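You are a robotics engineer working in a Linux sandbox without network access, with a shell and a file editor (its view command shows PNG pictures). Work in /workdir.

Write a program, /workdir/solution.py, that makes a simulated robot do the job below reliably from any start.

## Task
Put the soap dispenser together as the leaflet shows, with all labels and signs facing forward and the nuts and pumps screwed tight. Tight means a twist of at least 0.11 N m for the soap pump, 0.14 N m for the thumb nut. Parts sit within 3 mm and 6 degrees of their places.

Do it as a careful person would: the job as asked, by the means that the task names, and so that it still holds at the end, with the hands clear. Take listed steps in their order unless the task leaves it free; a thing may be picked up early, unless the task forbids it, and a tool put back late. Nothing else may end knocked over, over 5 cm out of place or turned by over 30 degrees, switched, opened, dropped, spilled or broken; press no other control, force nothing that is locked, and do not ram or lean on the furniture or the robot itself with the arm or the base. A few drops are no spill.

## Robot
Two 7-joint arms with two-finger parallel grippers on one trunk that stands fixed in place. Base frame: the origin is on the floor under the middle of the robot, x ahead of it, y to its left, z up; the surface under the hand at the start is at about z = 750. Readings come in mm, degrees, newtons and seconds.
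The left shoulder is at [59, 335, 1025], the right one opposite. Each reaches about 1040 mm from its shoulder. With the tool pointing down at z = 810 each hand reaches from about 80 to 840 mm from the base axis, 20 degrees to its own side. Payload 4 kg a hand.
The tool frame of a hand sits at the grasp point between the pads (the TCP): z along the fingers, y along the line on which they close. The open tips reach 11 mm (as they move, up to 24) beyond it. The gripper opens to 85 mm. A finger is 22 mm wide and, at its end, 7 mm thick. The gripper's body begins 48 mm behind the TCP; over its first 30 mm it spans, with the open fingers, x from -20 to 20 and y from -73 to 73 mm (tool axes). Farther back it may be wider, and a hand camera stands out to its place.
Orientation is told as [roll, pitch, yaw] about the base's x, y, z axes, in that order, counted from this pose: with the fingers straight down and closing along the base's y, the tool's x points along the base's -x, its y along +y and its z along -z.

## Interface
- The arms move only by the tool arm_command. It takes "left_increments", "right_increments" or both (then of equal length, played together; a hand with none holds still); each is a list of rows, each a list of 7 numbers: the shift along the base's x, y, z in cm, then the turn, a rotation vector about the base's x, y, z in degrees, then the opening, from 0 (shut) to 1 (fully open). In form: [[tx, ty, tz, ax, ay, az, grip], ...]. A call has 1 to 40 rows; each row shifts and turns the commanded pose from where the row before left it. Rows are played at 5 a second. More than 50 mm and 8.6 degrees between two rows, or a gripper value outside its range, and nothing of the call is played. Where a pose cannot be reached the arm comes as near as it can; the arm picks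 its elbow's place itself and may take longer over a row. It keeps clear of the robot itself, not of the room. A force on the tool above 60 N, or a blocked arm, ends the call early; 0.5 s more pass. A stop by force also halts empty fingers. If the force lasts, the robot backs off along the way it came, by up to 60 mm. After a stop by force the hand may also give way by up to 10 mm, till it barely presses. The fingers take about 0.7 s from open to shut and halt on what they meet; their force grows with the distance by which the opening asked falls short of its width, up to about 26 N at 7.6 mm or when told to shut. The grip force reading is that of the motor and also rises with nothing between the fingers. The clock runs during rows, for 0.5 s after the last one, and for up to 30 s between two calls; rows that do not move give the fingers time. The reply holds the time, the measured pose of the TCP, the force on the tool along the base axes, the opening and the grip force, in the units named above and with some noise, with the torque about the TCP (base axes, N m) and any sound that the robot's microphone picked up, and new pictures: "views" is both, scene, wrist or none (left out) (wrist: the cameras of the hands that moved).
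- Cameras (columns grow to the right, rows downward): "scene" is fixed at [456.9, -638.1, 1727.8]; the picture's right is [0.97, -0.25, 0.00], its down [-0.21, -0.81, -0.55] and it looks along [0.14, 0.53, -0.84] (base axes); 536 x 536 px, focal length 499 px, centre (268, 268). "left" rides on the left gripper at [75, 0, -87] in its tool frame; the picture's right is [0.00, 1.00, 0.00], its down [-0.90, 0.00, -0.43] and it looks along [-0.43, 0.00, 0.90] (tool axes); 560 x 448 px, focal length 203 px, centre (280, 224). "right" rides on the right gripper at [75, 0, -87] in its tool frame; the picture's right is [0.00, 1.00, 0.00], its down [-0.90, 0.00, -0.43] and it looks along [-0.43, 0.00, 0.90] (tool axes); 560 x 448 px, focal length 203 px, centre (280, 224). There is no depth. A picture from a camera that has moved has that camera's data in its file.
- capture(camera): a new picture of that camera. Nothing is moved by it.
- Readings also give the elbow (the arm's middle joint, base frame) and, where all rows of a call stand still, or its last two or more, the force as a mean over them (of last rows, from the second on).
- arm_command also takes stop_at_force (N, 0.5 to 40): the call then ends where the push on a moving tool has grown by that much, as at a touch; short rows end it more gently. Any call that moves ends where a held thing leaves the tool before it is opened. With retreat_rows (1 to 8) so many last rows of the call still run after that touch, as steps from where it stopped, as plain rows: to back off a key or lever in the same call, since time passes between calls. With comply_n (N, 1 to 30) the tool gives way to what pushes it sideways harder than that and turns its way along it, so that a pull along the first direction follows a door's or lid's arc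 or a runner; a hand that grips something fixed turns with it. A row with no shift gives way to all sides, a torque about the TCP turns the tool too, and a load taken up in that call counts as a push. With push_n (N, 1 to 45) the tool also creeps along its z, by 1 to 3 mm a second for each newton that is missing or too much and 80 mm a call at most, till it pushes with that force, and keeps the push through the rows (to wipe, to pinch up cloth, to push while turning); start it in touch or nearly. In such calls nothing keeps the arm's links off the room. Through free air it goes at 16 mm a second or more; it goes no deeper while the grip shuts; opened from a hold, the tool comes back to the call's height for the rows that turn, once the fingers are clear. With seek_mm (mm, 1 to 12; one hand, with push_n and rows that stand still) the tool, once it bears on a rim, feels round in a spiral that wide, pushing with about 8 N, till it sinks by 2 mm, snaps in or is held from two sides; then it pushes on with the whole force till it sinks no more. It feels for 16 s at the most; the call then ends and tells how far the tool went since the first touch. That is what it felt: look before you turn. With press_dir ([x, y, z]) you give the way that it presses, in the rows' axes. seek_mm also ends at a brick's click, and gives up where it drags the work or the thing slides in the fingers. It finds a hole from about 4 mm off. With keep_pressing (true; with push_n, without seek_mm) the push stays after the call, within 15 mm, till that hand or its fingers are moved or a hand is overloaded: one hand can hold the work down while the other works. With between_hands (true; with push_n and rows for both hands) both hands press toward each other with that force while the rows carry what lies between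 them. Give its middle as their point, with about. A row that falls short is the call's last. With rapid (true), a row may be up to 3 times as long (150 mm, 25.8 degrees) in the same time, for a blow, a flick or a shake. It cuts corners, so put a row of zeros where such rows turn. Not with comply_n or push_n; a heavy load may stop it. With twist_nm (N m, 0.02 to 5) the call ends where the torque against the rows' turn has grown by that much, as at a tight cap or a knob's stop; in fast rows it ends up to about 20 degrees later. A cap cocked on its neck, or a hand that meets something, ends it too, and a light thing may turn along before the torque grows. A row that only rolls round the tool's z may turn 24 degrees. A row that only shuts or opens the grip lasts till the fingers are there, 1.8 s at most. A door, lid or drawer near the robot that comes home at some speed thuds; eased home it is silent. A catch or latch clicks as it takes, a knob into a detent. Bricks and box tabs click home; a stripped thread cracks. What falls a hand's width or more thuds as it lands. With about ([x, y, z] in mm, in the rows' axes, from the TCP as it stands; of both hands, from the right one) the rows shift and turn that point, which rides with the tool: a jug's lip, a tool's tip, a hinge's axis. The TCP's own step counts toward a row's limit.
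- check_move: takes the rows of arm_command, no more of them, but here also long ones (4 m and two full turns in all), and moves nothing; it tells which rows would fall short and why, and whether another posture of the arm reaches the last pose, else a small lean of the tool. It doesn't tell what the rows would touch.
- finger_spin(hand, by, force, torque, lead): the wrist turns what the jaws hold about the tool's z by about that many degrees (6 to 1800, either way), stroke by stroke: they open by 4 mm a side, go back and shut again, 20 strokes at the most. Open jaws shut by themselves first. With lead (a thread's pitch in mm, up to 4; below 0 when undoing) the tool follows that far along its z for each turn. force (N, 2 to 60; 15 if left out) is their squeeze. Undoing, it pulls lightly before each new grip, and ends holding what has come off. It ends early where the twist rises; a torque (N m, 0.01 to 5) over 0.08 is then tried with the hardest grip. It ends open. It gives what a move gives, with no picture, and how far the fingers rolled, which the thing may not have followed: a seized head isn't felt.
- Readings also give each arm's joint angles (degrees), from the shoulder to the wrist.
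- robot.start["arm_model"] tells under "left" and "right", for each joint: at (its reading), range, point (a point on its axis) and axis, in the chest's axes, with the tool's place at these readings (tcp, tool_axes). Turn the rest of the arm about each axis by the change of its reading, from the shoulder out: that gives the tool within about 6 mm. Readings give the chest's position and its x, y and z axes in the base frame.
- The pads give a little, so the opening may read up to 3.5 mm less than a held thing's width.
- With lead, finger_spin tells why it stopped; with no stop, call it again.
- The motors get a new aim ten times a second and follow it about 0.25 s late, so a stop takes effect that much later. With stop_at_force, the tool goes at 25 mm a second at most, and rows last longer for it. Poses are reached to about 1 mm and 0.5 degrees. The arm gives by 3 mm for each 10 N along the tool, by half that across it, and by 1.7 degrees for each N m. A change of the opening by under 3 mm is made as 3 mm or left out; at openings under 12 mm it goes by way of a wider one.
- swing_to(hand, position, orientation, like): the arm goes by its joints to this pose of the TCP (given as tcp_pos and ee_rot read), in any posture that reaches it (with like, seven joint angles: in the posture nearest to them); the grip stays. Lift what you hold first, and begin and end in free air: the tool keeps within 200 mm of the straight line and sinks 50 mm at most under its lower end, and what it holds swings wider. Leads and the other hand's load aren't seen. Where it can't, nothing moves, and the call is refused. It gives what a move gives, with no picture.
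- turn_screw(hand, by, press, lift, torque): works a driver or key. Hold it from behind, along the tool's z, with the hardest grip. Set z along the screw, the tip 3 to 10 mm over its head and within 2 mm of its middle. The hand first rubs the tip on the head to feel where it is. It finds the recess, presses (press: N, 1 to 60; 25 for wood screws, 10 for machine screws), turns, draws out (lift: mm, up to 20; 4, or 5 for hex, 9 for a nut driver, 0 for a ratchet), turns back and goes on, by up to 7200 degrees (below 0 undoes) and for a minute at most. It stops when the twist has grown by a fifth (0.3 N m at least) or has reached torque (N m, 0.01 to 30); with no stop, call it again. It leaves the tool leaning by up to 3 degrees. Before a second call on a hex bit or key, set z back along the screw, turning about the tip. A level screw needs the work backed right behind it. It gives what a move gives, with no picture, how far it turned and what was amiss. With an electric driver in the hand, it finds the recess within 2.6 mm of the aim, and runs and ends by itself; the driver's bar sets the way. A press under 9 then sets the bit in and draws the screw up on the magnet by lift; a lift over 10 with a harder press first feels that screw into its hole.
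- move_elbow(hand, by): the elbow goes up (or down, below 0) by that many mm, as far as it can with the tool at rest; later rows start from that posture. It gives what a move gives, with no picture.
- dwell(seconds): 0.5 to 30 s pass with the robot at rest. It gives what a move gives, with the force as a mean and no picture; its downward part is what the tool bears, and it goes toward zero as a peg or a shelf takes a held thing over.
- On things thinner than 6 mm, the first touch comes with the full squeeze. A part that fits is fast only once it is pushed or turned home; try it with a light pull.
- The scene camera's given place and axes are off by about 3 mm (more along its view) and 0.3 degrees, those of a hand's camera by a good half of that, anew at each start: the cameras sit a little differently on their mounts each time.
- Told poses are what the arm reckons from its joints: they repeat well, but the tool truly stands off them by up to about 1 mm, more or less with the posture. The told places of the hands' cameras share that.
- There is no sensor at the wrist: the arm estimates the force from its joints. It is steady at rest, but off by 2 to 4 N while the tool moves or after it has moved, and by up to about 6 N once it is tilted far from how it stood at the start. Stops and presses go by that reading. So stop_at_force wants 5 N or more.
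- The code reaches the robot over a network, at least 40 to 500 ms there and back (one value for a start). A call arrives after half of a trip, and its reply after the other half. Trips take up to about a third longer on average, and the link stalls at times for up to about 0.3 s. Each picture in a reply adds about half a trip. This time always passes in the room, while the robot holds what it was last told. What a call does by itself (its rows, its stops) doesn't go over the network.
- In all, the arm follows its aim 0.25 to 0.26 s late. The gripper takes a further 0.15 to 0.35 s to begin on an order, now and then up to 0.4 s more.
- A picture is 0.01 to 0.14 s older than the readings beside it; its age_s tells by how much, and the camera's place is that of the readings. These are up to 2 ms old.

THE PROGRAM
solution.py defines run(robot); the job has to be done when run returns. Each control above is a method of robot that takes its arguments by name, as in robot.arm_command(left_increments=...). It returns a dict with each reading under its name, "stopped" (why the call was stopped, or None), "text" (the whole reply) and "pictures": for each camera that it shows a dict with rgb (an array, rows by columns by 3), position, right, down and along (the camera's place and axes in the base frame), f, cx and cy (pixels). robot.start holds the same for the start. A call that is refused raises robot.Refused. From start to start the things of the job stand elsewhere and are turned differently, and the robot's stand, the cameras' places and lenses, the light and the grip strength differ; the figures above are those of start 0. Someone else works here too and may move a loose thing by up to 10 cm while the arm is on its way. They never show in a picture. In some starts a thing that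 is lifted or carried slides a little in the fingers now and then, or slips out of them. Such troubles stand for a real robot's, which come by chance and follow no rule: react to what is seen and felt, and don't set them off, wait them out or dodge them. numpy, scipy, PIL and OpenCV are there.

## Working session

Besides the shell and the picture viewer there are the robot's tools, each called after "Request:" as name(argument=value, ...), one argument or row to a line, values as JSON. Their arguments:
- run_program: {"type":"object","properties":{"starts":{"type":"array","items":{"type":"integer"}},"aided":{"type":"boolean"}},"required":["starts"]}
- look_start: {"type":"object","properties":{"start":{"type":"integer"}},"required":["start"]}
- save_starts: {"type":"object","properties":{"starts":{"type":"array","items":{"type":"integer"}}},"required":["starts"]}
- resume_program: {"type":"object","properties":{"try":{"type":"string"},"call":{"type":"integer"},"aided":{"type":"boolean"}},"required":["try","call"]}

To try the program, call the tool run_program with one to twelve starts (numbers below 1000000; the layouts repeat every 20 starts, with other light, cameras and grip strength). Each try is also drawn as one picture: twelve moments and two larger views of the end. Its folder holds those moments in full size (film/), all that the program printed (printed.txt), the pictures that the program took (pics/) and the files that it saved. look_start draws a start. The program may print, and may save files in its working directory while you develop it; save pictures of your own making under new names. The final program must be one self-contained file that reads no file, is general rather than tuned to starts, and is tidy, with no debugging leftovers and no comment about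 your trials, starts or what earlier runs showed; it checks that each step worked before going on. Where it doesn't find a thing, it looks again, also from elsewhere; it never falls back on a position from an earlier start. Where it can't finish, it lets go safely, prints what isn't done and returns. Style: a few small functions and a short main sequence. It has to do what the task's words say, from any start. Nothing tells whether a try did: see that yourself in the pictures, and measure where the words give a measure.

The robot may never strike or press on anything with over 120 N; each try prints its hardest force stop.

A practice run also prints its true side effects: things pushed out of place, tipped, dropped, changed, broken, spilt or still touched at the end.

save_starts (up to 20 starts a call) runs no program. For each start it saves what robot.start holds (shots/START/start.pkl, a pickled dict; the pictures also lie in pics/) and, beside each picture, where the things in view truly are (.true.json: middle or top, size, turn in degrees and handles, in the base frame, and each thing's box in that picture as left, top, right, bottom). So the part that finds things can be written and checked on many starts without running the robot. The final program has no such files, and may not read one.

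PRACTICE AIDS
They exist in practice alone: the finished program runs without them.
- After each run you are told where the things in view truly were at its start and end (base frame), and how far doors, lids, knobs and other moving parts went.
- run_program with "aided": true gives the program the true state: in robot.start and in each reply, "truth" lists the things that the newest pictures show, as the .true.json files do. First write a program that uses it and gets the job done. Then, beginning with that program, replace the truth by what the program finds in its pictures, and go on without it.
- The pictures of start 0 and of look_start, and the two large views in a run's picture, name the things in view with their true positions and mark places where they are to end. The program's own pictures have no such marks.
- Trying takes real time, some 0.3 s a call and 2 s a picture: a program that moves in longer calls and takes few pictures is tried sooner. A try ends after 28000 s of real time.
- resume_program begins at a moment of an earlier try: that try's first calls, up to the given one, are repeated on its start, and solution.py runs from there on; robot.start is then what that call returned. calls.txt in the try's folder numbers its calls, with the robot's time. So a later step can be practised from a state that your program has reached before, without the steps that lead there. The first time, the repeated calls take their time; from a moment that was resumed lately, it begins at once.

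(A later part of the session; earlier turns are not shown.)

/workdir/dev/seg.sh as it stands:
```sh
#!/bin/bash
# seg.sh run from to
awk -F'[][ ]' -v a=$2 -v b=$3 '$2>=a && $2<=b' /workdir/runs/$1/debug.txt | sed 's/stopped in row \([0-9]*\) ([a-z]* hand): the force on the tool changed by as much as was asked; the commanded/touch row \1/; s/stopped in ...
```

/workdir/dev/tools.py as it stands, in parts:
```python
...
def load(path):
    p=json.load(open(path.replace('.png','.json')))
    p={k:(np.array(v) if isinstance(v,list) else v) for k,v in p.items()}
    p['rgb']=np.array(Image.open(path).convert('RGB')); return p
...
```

```bash
cd /workdir && S() { echo "=== $1"; dev/seg.sh 062_start$1 $2 $3 ${5:-170} | grep "${6:-.}" | tail -${4:-16}; }; S 149 241 279 8 170 "conditioner refill\|TROUBLE\|SURVEY"; S 152 212 250 8 170 "conditioner refill\|TROUBLE\|SURVEY";  S 150 357 360 8 330; S 148 340 381 9 260 "TROUBLE\|>\|PLAN"; S 147 98 190 9 200 "TROUBLE\|>\|PLAN\|find shampoo ref"; python3 - <<'E'
import pickle
for run,a,b in ('142',119,124),('150',357,364):
    d=pickle.load(open(f'/workdir/runs/062_start{run}/looks.pkl','rb'))
    for n,name,side,r in d['calls']:
        if a<=n<=b: print(n,name[:5],r[side+'_tcp_pos'],r[side+'_ee_rot'],r[side+'_joint angles'],r[side+'_elbow'])
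s=pickle.load(open('/workdir/shots/0/start.pkl','rb')); print(s['arm_model']['left']['range'])
E
```

```text
=== 149
[241 725s] TROUBLE it slipped out of the fingers @ _dropping<follow<travel<look_from<home_in<put<advance<assemble
[243 728s] SURVEY
[257 755s]   find conditioner refill 6 v True q 0.00/0.47 n17 798.6,141.0,774.0 y98.6 t90.0 ERR [16.4  4.1 -0. ] y180 T90 19.2s
[257 755s]   orient conditioner refill False  m 0 -1 -4 0 798.6,141.0,774.0 y98.6 t90.0 ERR [16.4  4.1 -0. ] y180 T90
[257 755s] IN_PLACE conditioner refill False [ 371.3 -165.9   12. ] [86.5 29.3 29.3]
[263 802s]   find conditioner refill 2 v False q 0.19/0.34 n17 798.6,141.0,774.0 y98.6 t90.0 ERR [16.4  4.1 -0. ] y180 T90 8.6s
[263 802s] TROUBLE it is nowhere to be seen @ locate<advance<assemble<run<run<<module><_run_code<_run_module_as_main
[263 802s] ===== RESULT conditioner refill False
=== 152
[212 650s] TROUBLE it slipped out of the fingers @ _dropping<follow<travel<look_from<home_in<put<advance<assemble
[214 653s] SURVEY
[228 681s]   find conditioner refill 6 v True q 0.00/0.79 n13 322.2,59.6,812.7 y-140.2 t112.7 ERR [-0.5  0.8 -0.3] y-88 T113 15.2s
[228 681s]   orient conditioner refill False  m 0 0 -4 4 322.2,59.6,812.7 y-55.8 t112.7 ERR [-0.5  0.8 -0.3] y-4 T113
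[228 681s] IN_PLACE conditioner refill False [95.  21.6 50.7] [-36.7 108.5  27.6]
[234 727s]   find conditioner refill 2 v False q 0.35/0.35 n17 322.3,59.7,812.7 y-55.9 t112.7 ERR [-0.2  0.9 -0.3] y-4 T113 10.2s
[234 727s] TROUBLE it is nowhere to be seen @ locate<advance<assemble<run<run<<module><_run_code<_run_module_as_main
[234 727s] ===== RESULT conditioner refill False
=== 150
[357 1204s]  picked body wash refill r 480.0,-164.0,830.9 lean -0,-0 yaw 89 roll -92/-124 gap 48.0
[360 1218s]    > r  right hand out of reach, approached as far as the arm can: row 1 (row 1: joint 4 at its end (1 is at the shoulder); short by 8.0 mm and 8.0 degrees) [408.2, -166.3, 1034.9] F [-1.5, -1.1, -3.5] [-0.03, -0.71, 0.29] gap 48.0
[360 1218s] TROUBLE the arm fell short @ follow<travel<look_from<home_in<put<advance<assemble<run
=== 148
[344 1022s]    > l touch row 13  [478.7, 139.7, 808.3] F [0.7, -1.5, 5.4] [0.14, 0.02, 0.05] gap 55.4
[344 1022s] TROUBLE the fingers met something @ grasp<pick<advance<assemble<run<run<<module>
[345 1023s]    > l stopped in row 2 (left hand): the held thing left the tool; the commanded pose is now the measured o [477.8, 141.1, 871.4] F [0.5, 1.8, 0.6] [-0.28, -0.08, 0.06] gap 58.3
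[345 1023s] TROUBLE the arm fell short @ follow<rise<recover<assemble<run<run<<module><_run_code
[352 1044s] PLAN body wash refill left grip [28.5  0.  65.   0.  90.  -0. ]  to stand 70.0,16.0,12.0 y0.0 t0.0 rolls 176 162 2.7s
[368 1090s]    > l touch row 20  [420.8, 66.6, 827.3] F [-0.7, 3.9, 0.1] [-0.24, -0.48, 0.03] gap 47.9
=== 147
[182 619s]    > l  stops so far: 1, the hardest at 60 N [489.6, 67.9, 1001.6] F [2.5, -1.7, 2.3] [0.17, 0.37, -0.07] gap 48.0
[183 627s]    > l  stops so far: 1, the hardest at 60 N [370.0, -134.9, 1029.4] F [-0.1, -1.0, 3.3] [-0.12, 0.49, 0.0] gap 48.0
[184 628s]    > l  stops so far: 1, the hardest at 60 N [370.2, -134.9, 1029.7] F [-0.3, -1.2, 3.4] [-0.12, 0.52, 0.04] gap 48.0
[185 630s]    > l  stops so far: 1, the hardest at 60 N [371.5, -136.5, 1030.5] F [-1.0, -0.7, 3.6] [-0.2, 0.54, -0.17] gap 48.0
[186 638s]    > l  stops so far: 1, the hardest at 60 N [371.8, -136.5, 870.1] F [-0.4, -3.6, 3.6] [0.05, 0.57, 0.49] gap 48.0
[187 638s]    > l  stops so far: 1, the hardest at 60 N [371.8, -136.5, 870.2] F [-0.4, -3.6, 3.5] [0.05, 0.56, 0.48] gap 48.0
[188 647s]    > l touch row 17  stops so far: 1, the hardest at 60 N [373.5, -136.6, 838.7] F [-2.2, -2.5, 3.9] [-0.09, 0.45, 0.19] gap 48.0
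[189 649s]    > l  stops so far: 1, the hardest at 60 N [373.5, -136.5, 838.9] F [-2.5, -1.7, 3.4] [-0.05, 0.4, 0.08] gap 57.6
[190 650s]    > l  stops so far: 1, the hardest at 60 N [373.7, -136.6, 864.0] F [-2.4, -1.3, 4.9] [-0.25, 0.72, -0.01] gap 57.6
119 arm_c [582.6, 198.9, 823.1] [-4.3, -10.8, -47.3] [22.4, 42.4, 23.2, 92.8, -36.1, 47.8, -113.0] [325.9, 226.2, 1334.2]
120 arm_c [581.9, 199.0, 995.8] [-4.3, -10.8, -47.3] [25.8, 30.6, 29.4, 78.9, -26.8, 71.4, -124.6] [257.9, 240.8, 1384.8]
121 arm_c [431.9, 66.7, 1006.8] [27.3, 67.2, -163.6] [15.0, 56.0, -85.0, 145.0, 114.3, 117.2, -152.9] [395.9, 252.0, 1266.1]
122 arm_c [582.6, 199.6, 995.3] [-4.2, -10.9, -47.7] [-26.5, 49.1, -75.4, 76.7, 42.1, 77.4, -175.2] [335.9, 479.1, 1305.2]
123 arm_c [582.4, 199.0, 812.0] [-4.4, -10.5, -47.2] [-10.5, 47.0, -31.6, 91.5, 19.4, 41.6, -157.5] [359.0, 391.9, 1314.1]
124 arm_c [582.9, 199.4, 794.9] [-4.3, -10.6, -47.2] [-9.7, 48.4, -30.0, 92.1, 19.5, 39.2, -157.2] [367.0, 389.0, 1307.1]
357 arm_c [480.0, -164.0, 830.9] [-0.2, 0.2, 88.8] [40.5, 36.4, 28.3, 103.7, -22.9, 45.5, -91.8] [256.0, -170.9, 1362.1]
358 arm_c [479.9, -163.7, 1003.6] [-0.1, 0.2, 88.8] [44.8, 23.3, 34.0, 88.5, -13.2, 72.3, -100.1] [185.1, -215.1, 1410.0]
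359 arm_c [408.2, -166.2, 1034.8] [-49.9, -42.6, 61.4] [-10.1, 16.4, -85.8, 144.8, 94.6, 71.8, 78.9] [169.0, -360.9, 1429.8]
360 arm_c [408.2, -166.3, 1034.9] [-49.9, -42.6, 61.4] [-10.2, 16.3, -85.8, 144.8, 94.6, 71.7, 79.0] [168.2, -361.2, 1430.0]
361 arm_c [480.8, -162.2, 1003.4] [-0.2, 0.0, 89.3] [-7.9, 28.4, -46.1, 86.4, 21.0, 73.9, -131.3] [252.9, -364.1, 1397.0]
362 arm_c [480.8, -162.1, 1003.3] [-0.2, 0.0, 89.2] [-7.9, 28.4, -46.1, 86.5, 21.0, 73.8, -131.4] [252.9, -364.1, 1397.0]
363 arm_c [479.9, -162.8, 819.7] [-0.2, -0.1, 88.7] [-2.3, 41.8, -37.0, 102.5, 33.4, 46.9, -142.5] [337.0, -348.0, 1340.9]
364 arm_c [480.2, -162.1, 803.3] [-0.2, -0.1, 88.7] [-1.0, 43.2, -35.1, 103.1, 34.3, 44.5, -143.2] [345.1, -342.0, 1334.0]
[[-175.0, 175.0], [-126.0, 126.0], [-175.0, 175.0], [2.0, 145.0], [-175.0, 175.0], [-117.0, 117.0], [-175.0, 175.0]]
```

```bash
cd /workdir; ls; wc -l src/*; cat build.sh
```

```text
build.sh
dev
pics
runs
shots
solution.py
src
start0
tmp
  190 src/a_geometry.py
   77 src/b_shapes.py
  147 src/c_sight.py
   99 src/d_find.py
  243 src/e_things.py
  194 src/f_arm.py
  226 src/g_bench.py
  244 src/h_job.py
 1420 total
#!/bin/bash
cd /workdir; cat src/[a-h]_*.py > solution.py
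for f in "$@"; do cat dev/$f.py >> solution.py; done
python3 -m py_compile solution.py && rm -rf __pycache__; wc -l solution.py
```

```bash
cd /workdir; cat src/a_geometry* src/b_shapes* src/c_sight*
```

```text
"""Assembles the soap dispenser. Lengths are in mm, angles in degrees, poses are 4 x 4 matrices."""
from collections import namedtuple
from contextlib import suppress
from functools import cached_property, lru_cache, partial
from itertools import product

import cv2
import numpy as np
from numpy.linalg import inv, norm
from scipy.ndimage import gaussian_filter, map_coordinates
from scipy.spatial import ConvexHull
from scipy.spatial.transform import Rotation

TABLE = 750
UP = np.array([0.0, 0.0, 1.0])
SHOULDERS = {"left": np.array([59, 335, 1025]), "right": np.array([59, -335, 1025])}


class Trouble(Exception):
    """A step did not work out."""


class Blocked(Trouble):
    """The arm did not get to where it was sent."""


# ---------------------------------------------------------------- geometry

def frame(shift=(0, 0, 0), turn=(0, 0, 0)):
    pose = np.eye(4)
    pose[:3, :3] = Rotation.from_rotvec(turn, degrees=True).as_matrix()
    pose[:3, 3] = shift
    return pose


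def apply(pose, points):
    return np.asarray(points, float) @ pose[:3, :3].T + pose[:3, 3]


def moved(pose, shift=(0, 0, 0), turn=(0, 0, 0)):
    """The pose shifted, and turned about its own origin, in the base's axes."""
    return frame(pose[:3, 3] + shift, turn) @ frame(-pose[:3, 3]) @ pose


def between(start, end):
    """The shift and the turn that take one pose to another."""
    return end[:3, 3] - start[:3, 3], Rotation.from_matrix(end[:3, :3] @ start[:3, :3].T).as_rotvec(degrees=True)


def spin(angle):
    return frame(turn=(0, 0, angle))


def lifted(pose, height):
    return frame(height * UP) @ pose


def backed(tool, distance):
    return tool @ frame((0, 0, -distance))


def tipping(start, end):
    """The smallest turn that takes one direction to another."""
    axis = np.cross(start, end)
    return unit(axis) * np.degrees(np.arctan2(norm(axis), start @ end))


def levelled(pose, pivot):
    """The pose tipped about one of its points until one of its axes is upright."""
    axis, pivot = pose[:3, abs(pose[2, :3]).argmax()], apply(pose, pivot)
    return frame(pivot, tipping(axis * np.sign(axis[2]), UP)) @ frame(-pivot) @ pose


def apart(one, other, point=(0, 0, 0)):
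    """How far a point lies apart in two poses, and by what angle they differ."""
    return norm(apply(one, point) - apply(other, point)), norm(between(one, other)[1])


def unit(vectors):
    return vectors / np.maximum(norm(vectors, axis=-1, keepdims=True), 1e-9)


def wrap(angle):
    return (angle + 180) % 360 - 180


def steps(low, high, step):
    return np.linspace(low, high, int(abs(high - low) / step + 0.99) + 1)


def grid(*axes):
    return np.stack(np.meshgrid(*axes, indexing="ij"), -1).reshape(-1, len(axes))


def best(options):
    return max(options, key=lambda option: option[0], default=(0, None))


def shuffled(values):
    return np.random.default_rng(0).permutation(values)


class Shape:
    """Solids, which block sight and fingers, and the edges that show in a picture."""

    def __init__(self):
        self.boxes, self.rods = np.zeros((0, 6)), np.zeros((0, 5))
        self.edges, self.cloud = np.zeros((0, 10)), np.zeros((0, 3))

    def edge(self, points, along, fillet, outward):
        """A rounded edge is listed once for each side on which it can be the outline."""
        for radius in {fillet, -fillet}:
            columns = np.broadcast_arrays(points, along, outward)
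            self.edges = np.r_[self.edges, np.column_stack([*columns, np.full(len(points), radius)])]

    def line(self, start, end, fillet=0, outward=(0, 0, 0)):
        span = np.subtract(end, start)
        count = int(norm(span) / 3) + 1
        self.edge(start + np.outer(np.arange(count) + 0.5, span / count), unit(span), fillet, outward)

    def ring(self, x, y, z, radius, fillet=0):
        angles = steps(0, 2 * np.pi, min(0.5, 2.5 / radius))[1:]
        out = np.c_[np.cos(angles), np.sin(angles), 0 * angles]
        self.edge((x, y, z - fillet) + out * (radius - fillet), np.cross(UP, out), fillet, unit(out + UP) * (fillet > 0))

    def socket(self, x, y, low, high, half_x, half_y, chamfer):
        """Four walls round an opening with a lead-in."""
        for z, out in ((low, 0), (high - 1.5 * chamfer, 0), (high, chamfer), (high, 3.5), (low, 3.5)):
            for k, u, v in ((k, half_x + out, half_y + out) for k in (-1, 1)):
                self.line((x - u + 1, y + k * v, z), (x + u - 1, y + k * v, z))
                self.line((x + k * u, y - v + 1, z), (x + k * u, y + v - 1, z))
        for k in (-1, 1):
            self.box(x + k * (half_x + 2.3), y, low - 2, high, 1.2, half_y + 3.5, drawn=False)
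            self.box(x, y + k * (half_y + 2.3), low - 2, high, half_x + 3.5, 1.2, drawn=False)

    def box(self, x, y, low, high, half_x, half_y, fillet=0, drawn=True):
        middle, half = np.array([x, y, (low + high) / 2]), np.array([half_x, half_y, (high - low) / 2])
        self.boxes = np.r_[self.boxes, [[*middle, *(half - 0.3 * fillet)]]]
        points = grid(*(steps(-h, h, 5) for h in half))
        self.cloud = np.r_[self.cloud, middle + points[(abs(points) > half - 0.01).any(1)]]
        for axis, u, v in product(range(3 * drawn), (-1, 1), (-1, 1)):
            out, span = np.roll([0, u, v], axis), np.eye(3)[axis] * (half - fillet - 0.5)
            corner = middle + out * (half - fillet)
            self.line(corner - span, corner + span, fillet, unit(out) * (fillet > 0))

    def rod(self, x, y, low, high, radius, fillet=0, rims=True):
        self.rods = np.r_[self.rods, [[x, y, (low + high) / 2, radius - 0.3 * fillet, (high - low) / 2 - 0.3 * fillet]]]
        r, angle, z = grid(steps(radius, radius / 3, 5), steps(0, 6.2, min(1, 3 / radius)), steps(low, high, 4)).T
        self.cloud = np.r_[self.cloud, np.c_[x + r * np.cos(angle), y + r * np.sin(angle), z]]
        self.line((x, y, low + 0.5), (x, y, high - 0.5 - fillet), radius)
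        if rims:
            self.ring(x, y, low, radius)
            self.ring(x, y, high, radius, fillet)

    @cached_property
    def corners(self):
        return self.cloud[ConvexHull(self.cloud).vertices]

    def distance(self, points):
        """How far each point lies outside the solids; below zero inside them."""
        boxes = (abs(points[:, None] - self.boxes[:, :3]) - self.boxes[:, 3:]).max(2)
        sides = norm(points[:, None, :2] - self.rods[:, :2], axis=2) - self.rods[:, 3]
        return np.c_[boxes, np.maximum(sides, abs(points[:, 2:] - self.rods[:, 2]) - self.rods[:, 4])].min(1)

    def meets(self, pose, points, margin, way=-UP):
        """Those points that the shape, grown by the margin, would meet on a straight way to a pose."""
        back = inv(pose)
        return points[self.hides(apply(back, pose[:3, 3] + 1e5 * way), apply(back, points), margin)]

    def outline(self, eye):
        """Points on the edges that face an eye, and the edges' directions there."""
        points, along, outward, radius = np.split(self.edges, [3, 6, 9], 1)
        normal = unit(np.cross(along, points - eye)) * np.sign(radius)
        points = points + normal * abs(radius)
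        shown = (normal * outward).sum(1) >= 0.69 * norm(outward, axis=1)
        shown[shown] = ~self.hides(eye, points[shown], -0.3)
        return points[shown], along[shown]

    def hides(self, eye, points, margin):
        """Which points lie behind a solid, grown by the margin, as seen from an eye."""
        rays = (points - eye + 1e-6)[:, None]
        middle, half = (self.boxes[:, :3] - eye) / rays, (self.boxes[:, 3:] + margin) / abs(rays)
        enter, leave = (middle - half).max(2), (middle + half).min(2)
        hidden = ((enter < leave) & (enter < 1) & (leave > 0)).any(1)
        axis, flat = self.rods[:, :2] - eye[:2], (rays[..., :2] ** 2).sum(2)
        middle = rays[:, 0, :2] @ axis.T / flat
        half = np.sqrt(np.maximum(middle ** 2 - ((axis ** 2).sum(1) - (self.rods[:, 3] + margin) ** 2) / flat, 0))
        level, thick = (self.rods[:, 2] - eye[2]) / rays[..., 2], (self.rods[:, 4] + margin) / abs(rays[..., 2])
        enter, leave = np.maximum(middle - half, level - thick), np.minimum(middle + half, level + thick)
        return hidden | ((enter < leave) & (enter < 1) & (leave > 0)).any(1)


# ---------------------------------------------------------------- the things (origin below, front along -y)

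STAND, BOTTLE, PLATE, NUT, PUMP, SIGN, BOARD, RACK, REST, LEAFLET = (Shape() for _ in range(10))


def draw_things():
    STAND.box(0, 0, 0, 11.6, 144.1, 49.3, drawn=False)
    BOTTLE.box(0, 0, 0, 105, 24, 24, 4)
    BOTTLE.rod(0, 0, 105, 135, 12)
    BOTTLE.ring(0, 0, 135, 9.8)
    PLATE.box(0, 0, 0, 8, 140, 22)
    NUT.rod(0, 0, 0, 13.4, 11.1, 2)
    PUMP.rod(0, 0, 0, 18, 16.2, 1.3)
    PUMP.rod(0, 0, 18, 28, 4.5, rims=False)
    PUMP.rod(0, 0, 28, 45.8, 12, 1.2)
    PUMP.ring(0, 0, 45.8, 11.1)
    PUMP.box(0, -21.5, 38, 43.6, 4, 9.5, 0.8)
    PUMP.line((-2.7, -30.5, 43.6), (2.7, -30.5, 43.6))
    PUMP.rod(0, 0, -98, 0, 2.5)
    SIGN.box(0, 0, 0, 27.8, 25.8, 2)
    BOARD.box(0, 0, 0, 8, 114.3, 99.3, 1)
    RACK.box(0, 0, 0, 8, 109.3, 99.3, 1)
    RACK.box(0, 40, 110, 118, 105, 20)
    REST.box(0, 0, 0, 8, 129.3, 32, 1)
    for k in (-1, 0, 1):
        STAND.socket(70 * k, 16, 12, 34, 24.6, 24.6, 2)
        STAND.socket(70 * k, -35, 12, 20, 26.6, 2.6, 1.5)
        BOARD.socket(72 * k, -75, 8, 16, 26.6, 2.6, 1.5)
        PLATE.ring(70 * k, 0, 8, 13.5)
    for k in (-1, 1):
        STAND.line((-142, 49.3 * k, 11.6), (142, 49.3 * k, 11.6))
        STAND.line((144.1 * k, -47, 11.6), (144.1 * k, 47, 11.6))
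        STAND.rod(125 * k, 16, 12, 118, 6)
        STAND.rod(125 * k, 16, 118, 135, 3)
        PLATE.ring(125 * k, 0, 8, 3.8)
        PUMP.line((2.7 * k, -13, 43.6), (2.7 * k, -29.5, 43.6))
        RACK.box(102.3 * k, 40, 8, 110, 2.7, 20)
        REST.box(100 * k, 0, 8, 20, 5, 30, drawn=False)
    for x in (-210, -101, 0, 101, 210):
        LEAFLET.line((x, -96.2, 5), (x, -27, 125))
    for z in (5, 125):
        LEAFLET.line((-210, 0.577 * z - 99, z), (210, 0.577 * z - 99, z))
    for z in range(0, 260, 20):
        LEAFLET.box(0, 0.577 * z - 81, z, z + 20, 209, 5, drawn=False)


draw_things()


def finger_tip(gap):
    """How far the finger tips reach beyond the tool's origin."""
    return np.sqrt(57.5 ** 2 - (gap / 2 - 5.7) ** 2) - 33


@lru_cache(maxsize=None)
def hand_shape(gap, whole=False):
    """The gripper with the edges of its pads; the whole one also has its camera and the wrist."""
    hand, tip = Shape(), finger_tip(gap)
    hand.box(0, 0, -112, -48, 22, 45, drawn=False)
    for k in (-1, 1):
        y = k * gap / 2
        hand.box(0, y + 3.7 * k, tip - 37.2, tip - 0.5, 10.5, 3.3, drawn=False)
        hand.box(0, y + 10.5 * k, tip - 46, tip - 7, 9, 4, drawn=False)
        hand.box(0, y + 17 * k, tip - 68, tip - 40, 15, 15, drawn=False)
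        hand.box(0, y / 2 + 33 * k, tip - 96, tip - 48, 21, gap / 8 + 22, drawn=False)
        hand.line((-7, y, tip + 0.1), (7, y, tip + 0.1))
        hand.line((11, y + 2 * k, tip - 37.5), (11, y + 5.5 * k, tip - 37.5))
        for x, out in ((-11, 0), (11, 1.45), (11, 6.5)):
            hand.line((x, y + out * k, tip - 32), (x, y + out * k, tip - 4))
    if whole:
        hand.rod(0, 0, -150, -97, 39)
        hand.rod(0, 0, -350, -150, 48)
        hand.box(24, 0, -120, -79, 80, 20, drawn=False)
        hand.box(55, 0, -165, -120, 30, 46, drawn=False)
    return hand


# ---------------------------------------------------------------- seeing

MOUNT = frame((75, 0, -87)) @ spin(90) @ frame(turn=(-25.45, 0, 0))
CORNER, CELLS = np.array([160, -620]), (200, 310)


class View:
    """One picture of a hand camera."""

    def __init__(self, arm, picture):
        self.arm, self.tool, self.fingers, self.load = arm, arm.tool, hand_shape(round(arm.gap, 1)), []
        self.focal, self.centre = picture["f"], np.array([picture["cx"], picture["cy"]]) - 0.5
        self.rgb = picture["rgb"].astype(np.float32) / 255
        self.light = cv2.GaussianBlur(self.rgb ** 2.2, (0, 0), 0.5)

    @property
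    def camera(self):
        return self.tool @ self.arm.mount

    @cached_property
    def clear(self):
        """The pixels that do not show the gripper."""
        rows, columns = self.rgb.shape[:2]
        rays = (grid(np.arange(2, rows, 4), np.arange(2, columns, 4))[:, ::-1] - self.centre) / self.focal
        hidden = self.fingers.hides(MOUNT[:3, 3], apply(MOUNT, 300 * np.c_[rays, np.ones(len(rays))]), 4)
        return cv2.resize(np.float32(~hidden).reshape(len(range(2, rows, 4)), -1), (columns, rows))

    @cached_property
    def hsv(self):
        """Hue, saturation and brightness, with the table taken as white."""
        return cv2.cvtColor(cv2.GaussianBlur(self.rgb, (0, 0), 0.6) / self.arm.white, cv2.COLOR_RGB2HSV)

    @lru_cache(maxsize=12)
    def tints(self, *colours):
        """How well each pixel suits each of some colours, from 0 to 1."""
        margins = [np.minimum(self.hsv - low, high - self.hsv) / np.float32((4, 0.1, 0.1)) for low, high in np.float32(colours)]
        return np.clip(np.dstack([margin.min(2) for margin in margins]) + 0.5, 0, 1)

    def from_above(self, image, z):
        """A map of the table, right for whatever lies at the given height."""
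        lens = np.array([[self.focal, 0, self.centre[0]], [0, self.focal, self.centre[1]], [0, 0, 1]])
        plane = np.array([[0, 2, CORNER[0] - 1], [2, 0, CORNER[1] - 1], [0, 0, z], [0, 0, 1]])
        return cv2.warpPerspective(image, lens @ inv(self.camera)[:3] @ plane, (2 * CELLS[1], 2 * CELLS[0]),
                                   flags=cv2.WARP_INVERSE_MAP | cv2.INTER_LINEAR)

    def pixels(self, points):
        local = apply(inv(self.camera), points)
        return self.centre + self.focal * local[..., :2] / np.maximum(local[..., 2:], 1)

    def sees(self, points, others, fingers=True):
        """Which points lie in the picture, clear of the fingers and of the other (shape, pose) pairs."""
        seen = (abs(self.pixels(points) - self.centre) < self.centre - 4).all(1)
        seen[seen] = exposed(self.camera[:3, 3], points[seen], [(self.fingers, self.tool)] * fingers + self.load + others)
        return seen

    def probe(self, image, points, others):
        """The values of an image at those points that can be seen."""
        column, row = np.round(self.pixels(points[self.sees(points, others)])).astype(int).T
        return image[row, column]

    def contour(self, shape, pose, others, fingers=True):
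        """The visible edge points of a shape and the edges' directions, in the base frame."""
        points, along = shape.outline(apply(inv(pose), self.camera[:3, 3]))
        points, along = apply(pose, points), along @ pose[:3, :3].T
        seen = self.sees(points, others, fingers)
        return points[seen], along[seen]

    def match(self, points, along, reach):
        """For each edge point: how far off the picture's edge is (px), its weight, and px per mm of shift."""
        pixels = self.pixels(points)
        tangent = unit(self.pixels(points + 0.1 * along) - pixels)
        normal = tangent[:, ::-1] * (1, -1)
        offsets = np.arange(-reach - 1, reach + 1.1, 0.5)
        probes = pixels[:, None] + offsets[:, None] * normal[:, None]
        profile = sum(sample(self.light, probes + side * tangent[:, None], cv2.INTER_CUBIC) for side in (-1, 0, 1)) / 3
        slope = norm(profile[:, 2:] - profile[:, :-2], axis=2) / np.maximum(profile.mean((1, 2)), 0.004)[:, None] ** 0.77
        peaks = (slope[:, 1:-1] >= slope[:, 2:]) & (slope[:, 1:-1] >= slope[:, :-2])
        merit = peaks * np.minimum(slope[:, 1:-1], 0.45) * np.exp(-1.4 * (offsets[2:-2] / reach) ** 2)
        best = merit.argmax(1)
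        before, top, after = (slope[np.arange(len(best)), best + k] for k in range(3))
        miss = offsets[best + 2] + np.clip(0.25 * (before - after) / np.minimum(before - 2 * top + after, -1e-6), -0.5, 0.5)
        gain = np.stack([((self.pixels(points + 0.1 * axis) - pixels) * normal).sum(1) for axis in np.eye(3)], 1) * 10
        return miss, np.clip(top / 0.18 - 0.3, 0, 1) * (merit.max(1) > 0), gain


def exposed(eye, points, others):
    """Which points are not hidden from an eye by any of some (shape, pose) pairs."""
    seen, points = np.ones(len(points), bool), points + 2.5 * unit(eye - points)
    for shape, pose in others:
        back = inv(pose)
        seen[seen] = ~shape.hides(apply(back, eye), apply(back, points[seen]), 0.8)
    return seen


def sample(image, pixels, mode=cv2.INTER_LINEAR):
    return cv2.remap(image, pixels.astype(np.float32), None, mode)


def leverage(points, gain, pivot):
    """How the edge offsets change with a shift (mm) along and a turn (degrees) about the axes of a pivot."""
    return np.c_[gain @ pivot[:3, :3], np.radians(np.cross(points - pivot[:3, 3], gain) @ pivot[:3, :3])]


def solve(rows, miss, weight, reach, drift, sway):
    """One robust least-squares step, held back towards the first guess by its sway."""
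    step = np.zeros(len(sway))
    for _ in range(5):
        weighted = rows.T * weight / (1 + (4 * (miss - rows @ step) / reach) ** 2)
        step = np.linalg.solve(weighted @ rows + np.diag(1 / np.square(sway)), weighted @ miss - drift / np.square(sway))
    return step


def fit(shape, pose, views, others, pivot, sway):
    """Pulls a shape onto the pictures' edges. Returns the share of its edges that are met, and its pose."""
    drift = np.zeros(6)
    for reaches in (5, 4), (3, 2), (1.5, 1.5):
        contours, change = [(view, *view.contour(shape, pose, others)) for view in views], frame()
        for reach in reaches:
            found = [(apply(change, points), *view.match(apply(change, points), along, reach))
                     for view, points, along in contours if len(points) > 3]
            if not found:
                return 0, pose
            points, miss, weight, gain = map(np.concatenate, zip(*found))
            step = solve(leverage(points, gain, pivot), miss, weight, reach, drift, sway)
            motion = pivot @ frame(step[:3], step[3:]) @ inv(pivot)
            pose, change, drift = motion @ pose, motion @ change, drift + step
    return (weight * np.exp(-miss ** 2)).sum() / (len(miss) + 5), pose


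def calibrate(arm, things, views, others):
    """Finds how a camera sits on its hand, from things that lie flat on the table and at last from the finger pads too."""
    poses, sway = [thing.pose for thing in things], np.r_[2, 2, 2, 0.25, 0.25, 0.25, [9, 9, 0.3, 0.05, 0.05, 9] * len(things)]
    drift = np.zeros(len(sway))
    for reach in (6, 5, 4, 3, 2, 2, 1.5, 1.5, 1.5):
        found = []
        for view, k in product(views, range(len(things) + (reach < 4))):
            body = (things[k].shape, poses[k], others(things[k])) if k < len(things) else (view.fingers, view.tool, [], False)
            points, along = view.contour(*body)
            if len(points) > 3:
                miss, weight, gain = view.match(points, along, reach)
                own = np.kron(np.arange(len(things)) == k, leverage(points, gain, body[1]))
                found.append((np.c_[-leverage(points, gain, view.camera), own], miss, weight))
        step = solve(*map(np.concatenate, zip(*found)), reach, drift, sway)
        arm.mount, *poses = (pose @ frame(*motion) for pose, motion in zip([arm.mount, *poses], step.reshape(-1, 2, 3)))
        drift += step
```

```bash
cd /workdir; cat src/d_find* src/e_things*
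```

```text
# ---------------------------------------------------------------- finding

def evidence(views, colour, z):
    """A map in 4 mm cells of what the views agree on at one height: a colour, or else edges as complex squares."""
    total, count = 0, 0.7
    for view in views:
        layer = view.from_above(view.tints(colour)[..., 0] if colour else np.log(view.light[..., 1] + 0.01), z)
        if not colour:
            across, along = np.gradient(layer)
            layer = (across + 1j * along) ** 2 / (across ** 2 + along ** 2 + 0.004)
        clear = cv2.erode(view.from_above(view.clear, z), np.ones((3, 3))) > 0.99
        total, count = total + clear * layer, count + np.float32(clear)
    return np.pad(gaussian_filter(total / count, 1.2 if colour else 1.6).reshape(CELLS[0], 2, -1, 2).mean((1, 3)), 64)


def template(thing, rest):
    """What a resting thing should show, as (point, colour, weight): its edges, its colour inside and none around."""
    points, along = thing.shape.outline(apply(inv(rest), (0, -50, 500)))
    points, heading = apply(rest, points), along @ rest[:3, :3].T @ (1, -1j, 0)
    spread = shuffled(np.unique(np.c_[points // 5, abs(heading.real) > 0.7], axis=0, return_index=True)[1])
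    chosen = np.r_[spread[abs(heading[spread].real) > 0.7][:80], spread[abs(heading[spread].imag) > 0.45][:60]]
    terms = [(points[k], None, -(heading[k] / abs(heading[k])) ** 2 / len(chosen)) for k in chosen]
    if thing.colour:
        for points, weight in (thing.core, 1), (thing.halo, -1.15):
            points = [point for point in apply(rest, points) if point[2] > 0]
            terms += [(point, thing.colour, weight / len(points)) for point in points]
    return terms


def sweep(thing, rest, yaws, views):
    """Tries a resting thing all over the table, or around where it was, and yields its likeliest poses."""
    scores, layer = np.zeros((len(yaws), *CELLS), np.float32), lru_cache(None)(partial(evidence, views))
    cells = CORNER + 4 * np.indices(CELLS).transpose(1, 2, 0)
    if thing.loose:
        scores[:, np.min([norm(cells - shoulder[:2], axis=2) for shoulder in SHOULDERS.values()], 0) > 770] = -np.inf
    if thing.pose is not None:
        scores[:, norm(cells - thing.pose[:2, 3], axis=2) > 170] = -np.inf
    for point, colour, weight in template(thing, rest):
        for score, turn in zip(scores, np.exp(1j * np.radians(yaws))):
            cell = complex(*point[:2]) * turn / 4 + 64 + 64j
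            window = layer(colour, TABLE + round(point[2] / 6) * 6)[round(cell.real):, round(cell.imag):]
            score += (window[:CELLS[0], :CELLS[1]] * (weight if colour else complex(weight / turn ** 2))).real
    for _ in range(thing.tries):
        k, i, j = np.unravel_index(scores.argmax(), scores.shape)
        yield frame((*cells[i, j], TABLE)) @ spin(yaws[k]) @ rest
        scores[abs(wrap(np.array(yaws) - yaws[k])) < 25, max(i - 4, 0):i + 5, max(j - 4, 0):j + 5] = -np.inf


def tumble(part, views):
    """Finds a part in any attitude but head down, by breeding random poses on how its colour fills them."""
    volume = np.dstack([evidence(views, part.colour, TABLE + z)[64:-64, 64:-64] for z in range(0, 220, 4)])
    body = np.r_[shuffled(part.shape.cloud)[:120] * (0.9, 0.9, 1), part.halo] - part.middle
    random = np.random.default_rng(0)
    cells = random.normal(np.unravel_index(gaussian_filter(volume, 4).argmax(), volume.shape), 4, (1500, 3))
    turns = Rotation.random(len(cells), random)
    for spread in np.geomspace(3, 0.2, 10):
        cells, turns = random.normal(cells, spread), Rotation.from_rotvec(random.normal(0, spread / 12, cells.shape)) * turns
        tints = map_coordinates(volume, (cells[:, None] + body @ turns.inv().as_matrix() / 4).T, order=1)
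        fittest = np.argsort(tints[120:].mean(0) - tints[:120].mean(0) + (turns.apply(UP)[:, 2] < -0.5))[:75].repeat(20)
        cells, turns = cells[fittest], turns[fittest]
    return frame(np.r_[CORNER, TABLE] + 4 * cells[0], turns[0].as_rotvec(degrees=True)) @ frame(np.negative(part.middle))


def contrast(part, pose, views, others):
    """From 0 to 1, how much more of its colour shows on a part than on the table around it. A pale shade counts less."""
    low, high = part.colour
    inside, outside, core = [[(0, 0)]], [[(0, 0)] * 20], apply(pose, part.core)
    for view in views:
        eye, tints = view.camera[:3, 3], view.tints(part.colour, ((low[0], 0.7 * low[1], low[2]), high))
        rays = apply(pose, part.halo) - eye
        behind = eye + rays * (TABLE - eye[2]) / np.minimum(rays[:, 2:], -1)
        inside.append(view.probe(tints, core, others))
        outside.append(view.probe(tints, behind, [*others, (part.shape, pose)]))
    return np.clip((np.concatenate(inside).mean(0) - np.concatenate(outside).mean(0) - (0, 0.25)).max() / 0.6, 0, 1)


def judge(thing, guess, views, others, coloured=True):
    """Fits a thing near a guess in each of its stances. Returns the quality and the pose of the best."""
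    options = []
    for start, sway, favour in thing.stances(guess):
        share, pose = fit(thing.shape, start, views, others, frame(apply(start, thing.middle)), sway)
        inside = thing.loose and any((shape.distance(apply(inv(at) @ pose, thing.core)) < 0).mean() > 0.25 for shape, at in others)
        tint = contrast(thing, pose, views, others) if thing.colour and coloured else 1
        options.append((0 if inside else (share + favour) * tint, pose))
    return best(options)


def marking(part, pose, views, others):
    """From -1 to 1, whether a part's label, text or hole shows where it should; 0 if that side is out of sight."""
    votes, weights, others = [0], [0.3], [*others, (part.shape, pose)]
    for view in views:
        sight = apply(inv(pose), view.camera[:3, 3]) - part.mark.mean(0)
        mark, plain = (view.probe(view.rgb, apply(pose, points), others).min(1) for points in (part.mark, part.plain))
        if min(len(mark), len(plain)) > 3:
            votes.append(np.clip(np.log((mark.mean() + 0.02) / (np.median(plain) + 0.02)) / part.boldness - 1, -1, 1))
            weights.append(max(sight @ part.facing / norm(sight) - 0.3, 0) * (300 / norm(sight)) ** 2)
    return np.average(votes, weights=weights)


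# ---------------------------------------------------------------- the parts

GREEN = ((88, 0.22, 0.15), (168, 2, 9))
ORANGE = ((12, 0.47, 0.3), (35, 2, 9))
PURPLE = ((252, 0.2, 0.15), (340, 2, 9))
GOLD = ((36, 0.44, 0.2), (62, 2, 9))
BLACK = ((-9, -1, -1), (369, 0.35, 0.6))

Grip = namedtuple("Grip", "pose width opening cost reach", defaults=[0])


class Target(namedtuple("Target", "base place cost socket", defaults=(0, True))):
    @property
    def pose(self):
        return self.base.pose @ self.place


def grips(middle, depth, width, slack, yaws, tilts=(0,), cost=0, aside=0, turn=(0, 0, 0)):
    """Poses of the tool on a part, its finger tips reaching by a depth beyond a middle point."""
    return [Grip(frame(middle, turn) @ spin(yaw) @ frame(turn=(0, 180 + tilt, 0))
                 @ frame((aside * np.sign(tilt), 0, depth - finger_tip(width))), width, width + slack, cost + abs(tilt) / 20)
            for yaw in yaws for tilt in tilts]


def slants(*angles):
    return [*angles, *(-angle for angle in angles)]


class Thing:
    """Something on the table. It may ride on a base, and then moves with it."""
    loose, middle, tries, rests = False, (0, 0, 0), 2, [(frame(), range(0, 360, 3))]

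    def __init__(self, name, shape, colour=None):
        self.name, self.shape, self.colour = name, shape, colour
        self.pose, self.base, self.tightened = None, None, False

    def expected(self):
        return [] if self.pose is None else [self.pose]

    def guesses(self, views):
        return [guess for rest in self.rests for guess in sweep(self, *rest, views)]

    def stances(self, guess):
        """The ways to fit the thing near a guess: the first pose, how far it may sway, and how much it is favoured."""
        return [(guess, (6, 6, 0.001, 0.001, 0.001, 6), 0)]


class Part(Thing):
    """A part: its place on the stand, how deep it slides in, and how high it rests there until it is screwed down."""
    loose, tries, label, turns, thread, drop = True, 4, (0, 0), [0], 0, 0
    holders, places, leans, faces, wiggles = [], [], [], [], [0]
    mark, plain, facing, boldness = np.zeros((1, 3)), np.zeros((1, 3)), (0, 0, 1), 1
    twist, sidestep, snug, lies_level = 0.5, 0, 0.1, True

    def __init__(self, name, colour, stand, place, store):
        super().__init__(name, self.shape, colour)
        self.stand, self.place, self.store, self.origin, self.tried = stand, frame(place), store, None, []
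        points = shuffled(grid(*map(steps, self.shape.cloud.min(0) - 12, self.shape.cloud.max(0) + 12, [2] * 3)))
        distance, bare = self.shape.distance(points), (points[:, 2] < self.label[0]) | (points[:, 2] > self.label[1])
        self.core, self.halo = points[bare & (abs(distance + 2) < 1.5)][:60], points[abs(distance - 9) < 3][:90]

    def seats(self):
        """The holders on its store and, once it has been handled, its place on the stand."""
        holders = [self.store.pose @ holder for holder in self.holders if self.store.pose is not None]
        return holders + [self.stand.pose @ self.place] * (self.origin is not None)

    def expected(self):
        return super().expected() or [lifted(seat, z) for seat in self.seats() for z in {0, self.thread}]

    def stances(self, guess):
        level, stances = levelled(guess, self.middle), [(guess, (5, 5, 2, 9, 9, 6), -0.07)]
        if apart(level, guess)[1] > 6:
            stances.append((guess, (5, 5, 2, 1, 1, 6), -0.02))
        if self.lies_level or abs(guess[2, 2]) > 0.9:
            heights = np.array([TABLE, TABLE + 8]) - apply(level, self.shape.corners)[:, 2].min()
            stances.append((level, (6, 6, 2, 0.001, 0.001, 6), 0))
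            stances += [(lifted(level, height), (6, 6, 0.1, 0.001, 0.001, 6), 0.04) for height in heights if abs(height) < 3.5]
        for seat in self.seats():
            shift, turn = between(frame(), levelled(inv(seat) @ guess, self.middle))
            if norm(shift) < self.thread + 8 and guess[2, 2] > 0.9:
                height, yaw = (shift[2], turn[2]) if self.thread else (0, round(turn[2] / 90) * 90)
                sink, twist, favour = (1, 6, 0.06) if self.thread else (0.1, 0.2, self.snug)
                stances.append((lifted(seat, height) @ spin(yaw), (0.15, 0.15, sink, 0.01, 0.01, twist), favour))
        return stances

    def offset(self):
        """How far the part is shifted and turned from its place, in the stand's axes."""
        return between(self.place, inv(self.stand.pose) @ self.pose)

    def in_place(self):
        """Whether the part sits in its place, screwed down or not."""
        shift, turn = self.offset()
        if self.thread:
            return norm(shift[:2]) < 5 and -5 < shift[2] < self.thread + 4 and self.pose[2, 2] > 0.97
        return norm(shift) < 3 and self.pose[2, 2] > 0.995 and min(abs(wrap(turn[2] - yaw)) for yaw in self.turns) < 20

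    def finished(self):
        return self.in_place()

    def lookalikes(self, pose):
        """The poses that are easily mistaken for one another."""
        return [pose]

    def compare(self, pose, views, others):
        """How well a lookalike fits, and its pose. If they all have the same outline, only the marking tells."""
        return 0, pose

    def refine(self, views, others):
        """Measures more finely what matters most about the part."""

    def targets(self):
        return [Target(self.stand, lifted(self.place, self.thread + self.drop) @ spin(turn)) for turn in self.turns]

    def layings(self):
        """The ways to lay the part down, as lean, twist and cost: the more upright the better."""
        now, twist = norm(tipping(self.pose[:3, 2], UP)), np.degrees(np.arctan2(*self.pose[2, :2]))
        return [(lean, twist, (lean > 45) * lean / 4) for lean in {min(lean, now) for lean in self.leans}]

    def spots(self):
        """Where the part can be put down on its store in order to be taken anew."""
        for holder, yaw in product(self.holders, range(0, 360, 45 if self.thread else 180)):
            yield Target(self.store, holder @ spin(yaw))
        for (x, y), (lean, twist, cost), yaw in product(self.places, self.layings(), range(-180, 180, 45)):
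            pose = spin(yaw) @ frame(turn=(lean, 0, 0)) @ spin(twist) @ frame(np.negative(self.middle))
            height = 8 - apply(pose, self.shape.corners)[:, 2].min()
            yield Target(self.store, frame((x, y, height)) @ pose, cost + (lean > 45) * abs(yaw) / 16, False)


class Bottle(Part):
    shape, middle, depth, label = BOTTLE, (0, 0, 67), 22, (36, 96)
    rests = [(frame((0, 0, 4)), range(0, 90, 10)), (frame((0, 52, 27), (90, 0, 0)), range(0, 360, 10))]
    grips = (grips((0, 0, 120), 11, 24, 16, range(0, 360, 15))
             + grips((0, 0, 82), 12, 48, 12, range(0, 360, 90), slants(30, 45, 60, 75), 2)
             + [grip for z, depth in product((25, 45, 65, 90), (5, -7))
                for grip in grips((0, 0, z), depth, 48, 10, range(0, 360, 90), slants(75, 90, 105), 5 - depth / 4)])
    places, leans, wiggles = grid((-75, 0, 75), (0, 50)), (0, 90), (0, 2.5, -2.5, 5, -5)
    mark, plain = (grid(steps(-15, 15, 5), [-24], zs) for zs in ((50, 58, 66, 74, 82), (30, 34, 97)))
    facing, boldness, twist = (0, -1, 0), 0.25, 3

    def guesses(self, views):
        """A fallen bottle may stand or lean on anything. By its colour alone its ends are easily mistaken."""
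        pose = tumble(self, views)
        ends = (end for end in (pose, pose @ frame((0, 0, 105), (180, 0, 0))) if end[2, 2] > -0.5)
        return super().guesses(views) + [end @ spin(angle) for end in ends for angle in (0, 22, 45, 67)]

    def stances(self, guess):
        """A lying bottle may rest with one edge on something."""
        rolled = [(levelled(guess, self.middle) @ spin(angle), (5, 5, 2, 9, 9, 6), -0.05) for angle in (-12, 12)]
        return super().stances(guess) + rolled * bool(abs(guess[2, 2]) < 0.5)

    def lookalikes(self, pose):
        return [pose @ spin(angle) for angle in range(0, 360, 90)]


class Plate(Part):
    shape, middle, depth, turns = PLATE, (0, 0, 4), 23, [0, 180]
    sidestep, drop = 95, 6
    rests = [(frame((0, 0, z)), range(0, 180, 3)) for z in (20, 3)]
    grips = grips((0, 0, 4), 11, 44, 14, (0, 180)) + grips((0, 0, 4), 3, 44, 14, (0, 180), cost=30)


class Nut(Part):
    shape, middle, depth, turns = NUT, (0, 0, 7), 1, range(0, 360, 45)
    thread, lead, sweep, overhang = 6.5, 1, 230, 0
    rests, places, leans = [(frame((0, 0, z)), [0]) for z in (0, 9, 126)], grid((-70, 0, 70), [-60]), (0, 35, 90, 112)
    grips = (grips((0, 0, 7), 4.5, 22, 12, range(0, 360, 10))
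             + grips((0, 0, 7), 2, 22, 10, range(0, 360, 10), slants(*range(15, 181, 15)), 4, 5)
             + grips((0, 0, 7), 4.5, 22, 10, range(0, 360, 10), slants(60, 75, 90, 105), -1, 2)
             + grips((0, 0, 7), 3, 13.4, 14, (0, 180), range(-180, 180, 10), 6, turn=(90, 0, 0)))
    mark, plain = grid((-1, 0, 1), (-1, 0, 1), [0]), grid((-5, 5), (-5, -3, 3, 5), [0])
    facing, boldness = (0, 0, -1), -0.2

    def lookalikes(self, pose):
        turns = [spin(yaw) @ frame(turn=(lean, 0, 0)) for lean in (0, 30, 86, 180) for yaw in range(0, 360, 30 if lean % 180 else 360)]
        others = [frame(apply(pose, self.middle)) @ turn @ frame(np.negative(self.middle)) for turn in turns]
        return [pose] if self.in_place() else [pose, *others]

    def compare(self, pose, views, others):
        return judge(self, pose, views, others)

    def finished(self):
        return self.tightened

    def targets(self):
        return super().targets() if self.pose[2, 2] > 0.98 else []


class Pump(Part):
    shape, middle, depth, holders = PUMP, (0, 0, 20), 101, [frame((x, 40, 118)) for x in (-70, 0, 70)]
    thread, lead, sweep, overhang = 6, 3, 180, 55
    started, undone, allowance = False, False, 17
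    rests = ([(frame((0, 0, z), (0, 95 * k, 0)), range(0, 360, 10)) for z in (15, 24, 142) for k in (-1, 1)]
             + [(frame((0, 0, z), (0, tilt, 0)), range(0, 360, 30)) for z, tilt in ((50, 180), (148, 14))])
    grips = (grips((0, 0, 9), 7, 32, 14, (90, 270))
             + grips((0, 0, 9), 7, 32, 14, (60, 75, 105, 120, 240, 255, 285, 300), cost=1)
             + grips((0, 0, 13.5), 4, 32, 12, range(0, 360, 15), slants(*range(30, 136, 15)), 2)
             + grips((0, 0, 13.5), 4, 32, 40, [0, 180, *slants(15, 30, 150, 165)], slants(*range(30, 106, 15)), 3))
    places, twist, lies_level = grid((-60, 0, 60), [-55]), 3, False

    def targets(self):
        return [Target(self.stand, lifted(self.place, self.thread) @ spin(yaw), 15 * bool(yaw)) for yaw in range(0, 360, 30)]

    def layings(self):
        return [(90, twist, 50) for twist in (90, -90)]

    def lookalikes(self, pose):
        return [pose @ spin(angle) for angle in range(0, 360, 20)]

    def compare(self, pose, views, others):
        return judge(self, pose, views, others, coloured=False)

    def refine(self, views, others):
        """The spout's direction is taken from each picture by itself, as each is a little off in its own way."""
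        poses = [fit(self.shape, self.pose, [view], others, self.pose, (2, 2, 1, 0.01, 0.01, 6))[1] for view in views]
        self.pose = self.pose @ spin(np.median([between(frame(), inv(self.pose) @ pose)[1][2] for pose in poses]))

    def finished(self):
        shift, turn = self.offset()
        return self.tightened and shift[2] < 1.6 and abs(turn[2]) < 4


class Sign(Part):
    shape, middle, depth, holders = SIGN, (0, 0, 14), 8, [frame((x, -75, 8)) for x in (-72, 0, 72)]
    rests = [(frame((0, 0, z), turn) @ frame((0, 0, -14)), range(0, 180, 10))
             for turn, heights in (((90, 0, 0), (2, 10, 18)), ((0, 0, 0), (14, 22, 32)), ((0, 90, 0), (26, 34))) for z in heights]
    grips = (grips((0, 0, 18), 4, 52, 6, (90, 270), [0, *slants(24, 30, 45, 60)])
             + grips((0, 0, 24), 1.3, 52, 6, (90, 270), slants(45, 60), 6, -10)
             + grips((0, 0, 4), 1.3, 52, 6, (90, 270), slants(120, 135), 3, 10)
             + [grip for z in (2, 14, 26) for grip in grips((0, 0, z), 1.5, 52, 6, (90, 270), slants(90), 3)]
             + [grip for x, side in product((-22, 0, 22), (-90, 90))
                for grip in grips((x, 0, 14), 1.4, 28, 10, (0, 180), (0, 45, -45), 8, -10, (side, 0, 0))])
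    places = grid((-60, 0, 60), [30])
    mark, plain = (grid(steps(-16, 16, 2), [-2], zs) for zs in ((17, 18, 19), (12, 13, 23, 24)))
    facing, faces, boldness, snug = (0, -1, 0), (0, 180), 0.33, 0.25

    def lookalikes(self, pose):
        inverted = [pose @ frame((0, 0, 28), (0, 180, 0))] * bool(self.origin is not None or pose[2, 2] < 0.9)
        return [start @ spin(angle) for start in (pose, *inverted) for angle in (0, 180)]

    def layings(self):
        return [(90, 180, 45), (90, 0, 60)]
```

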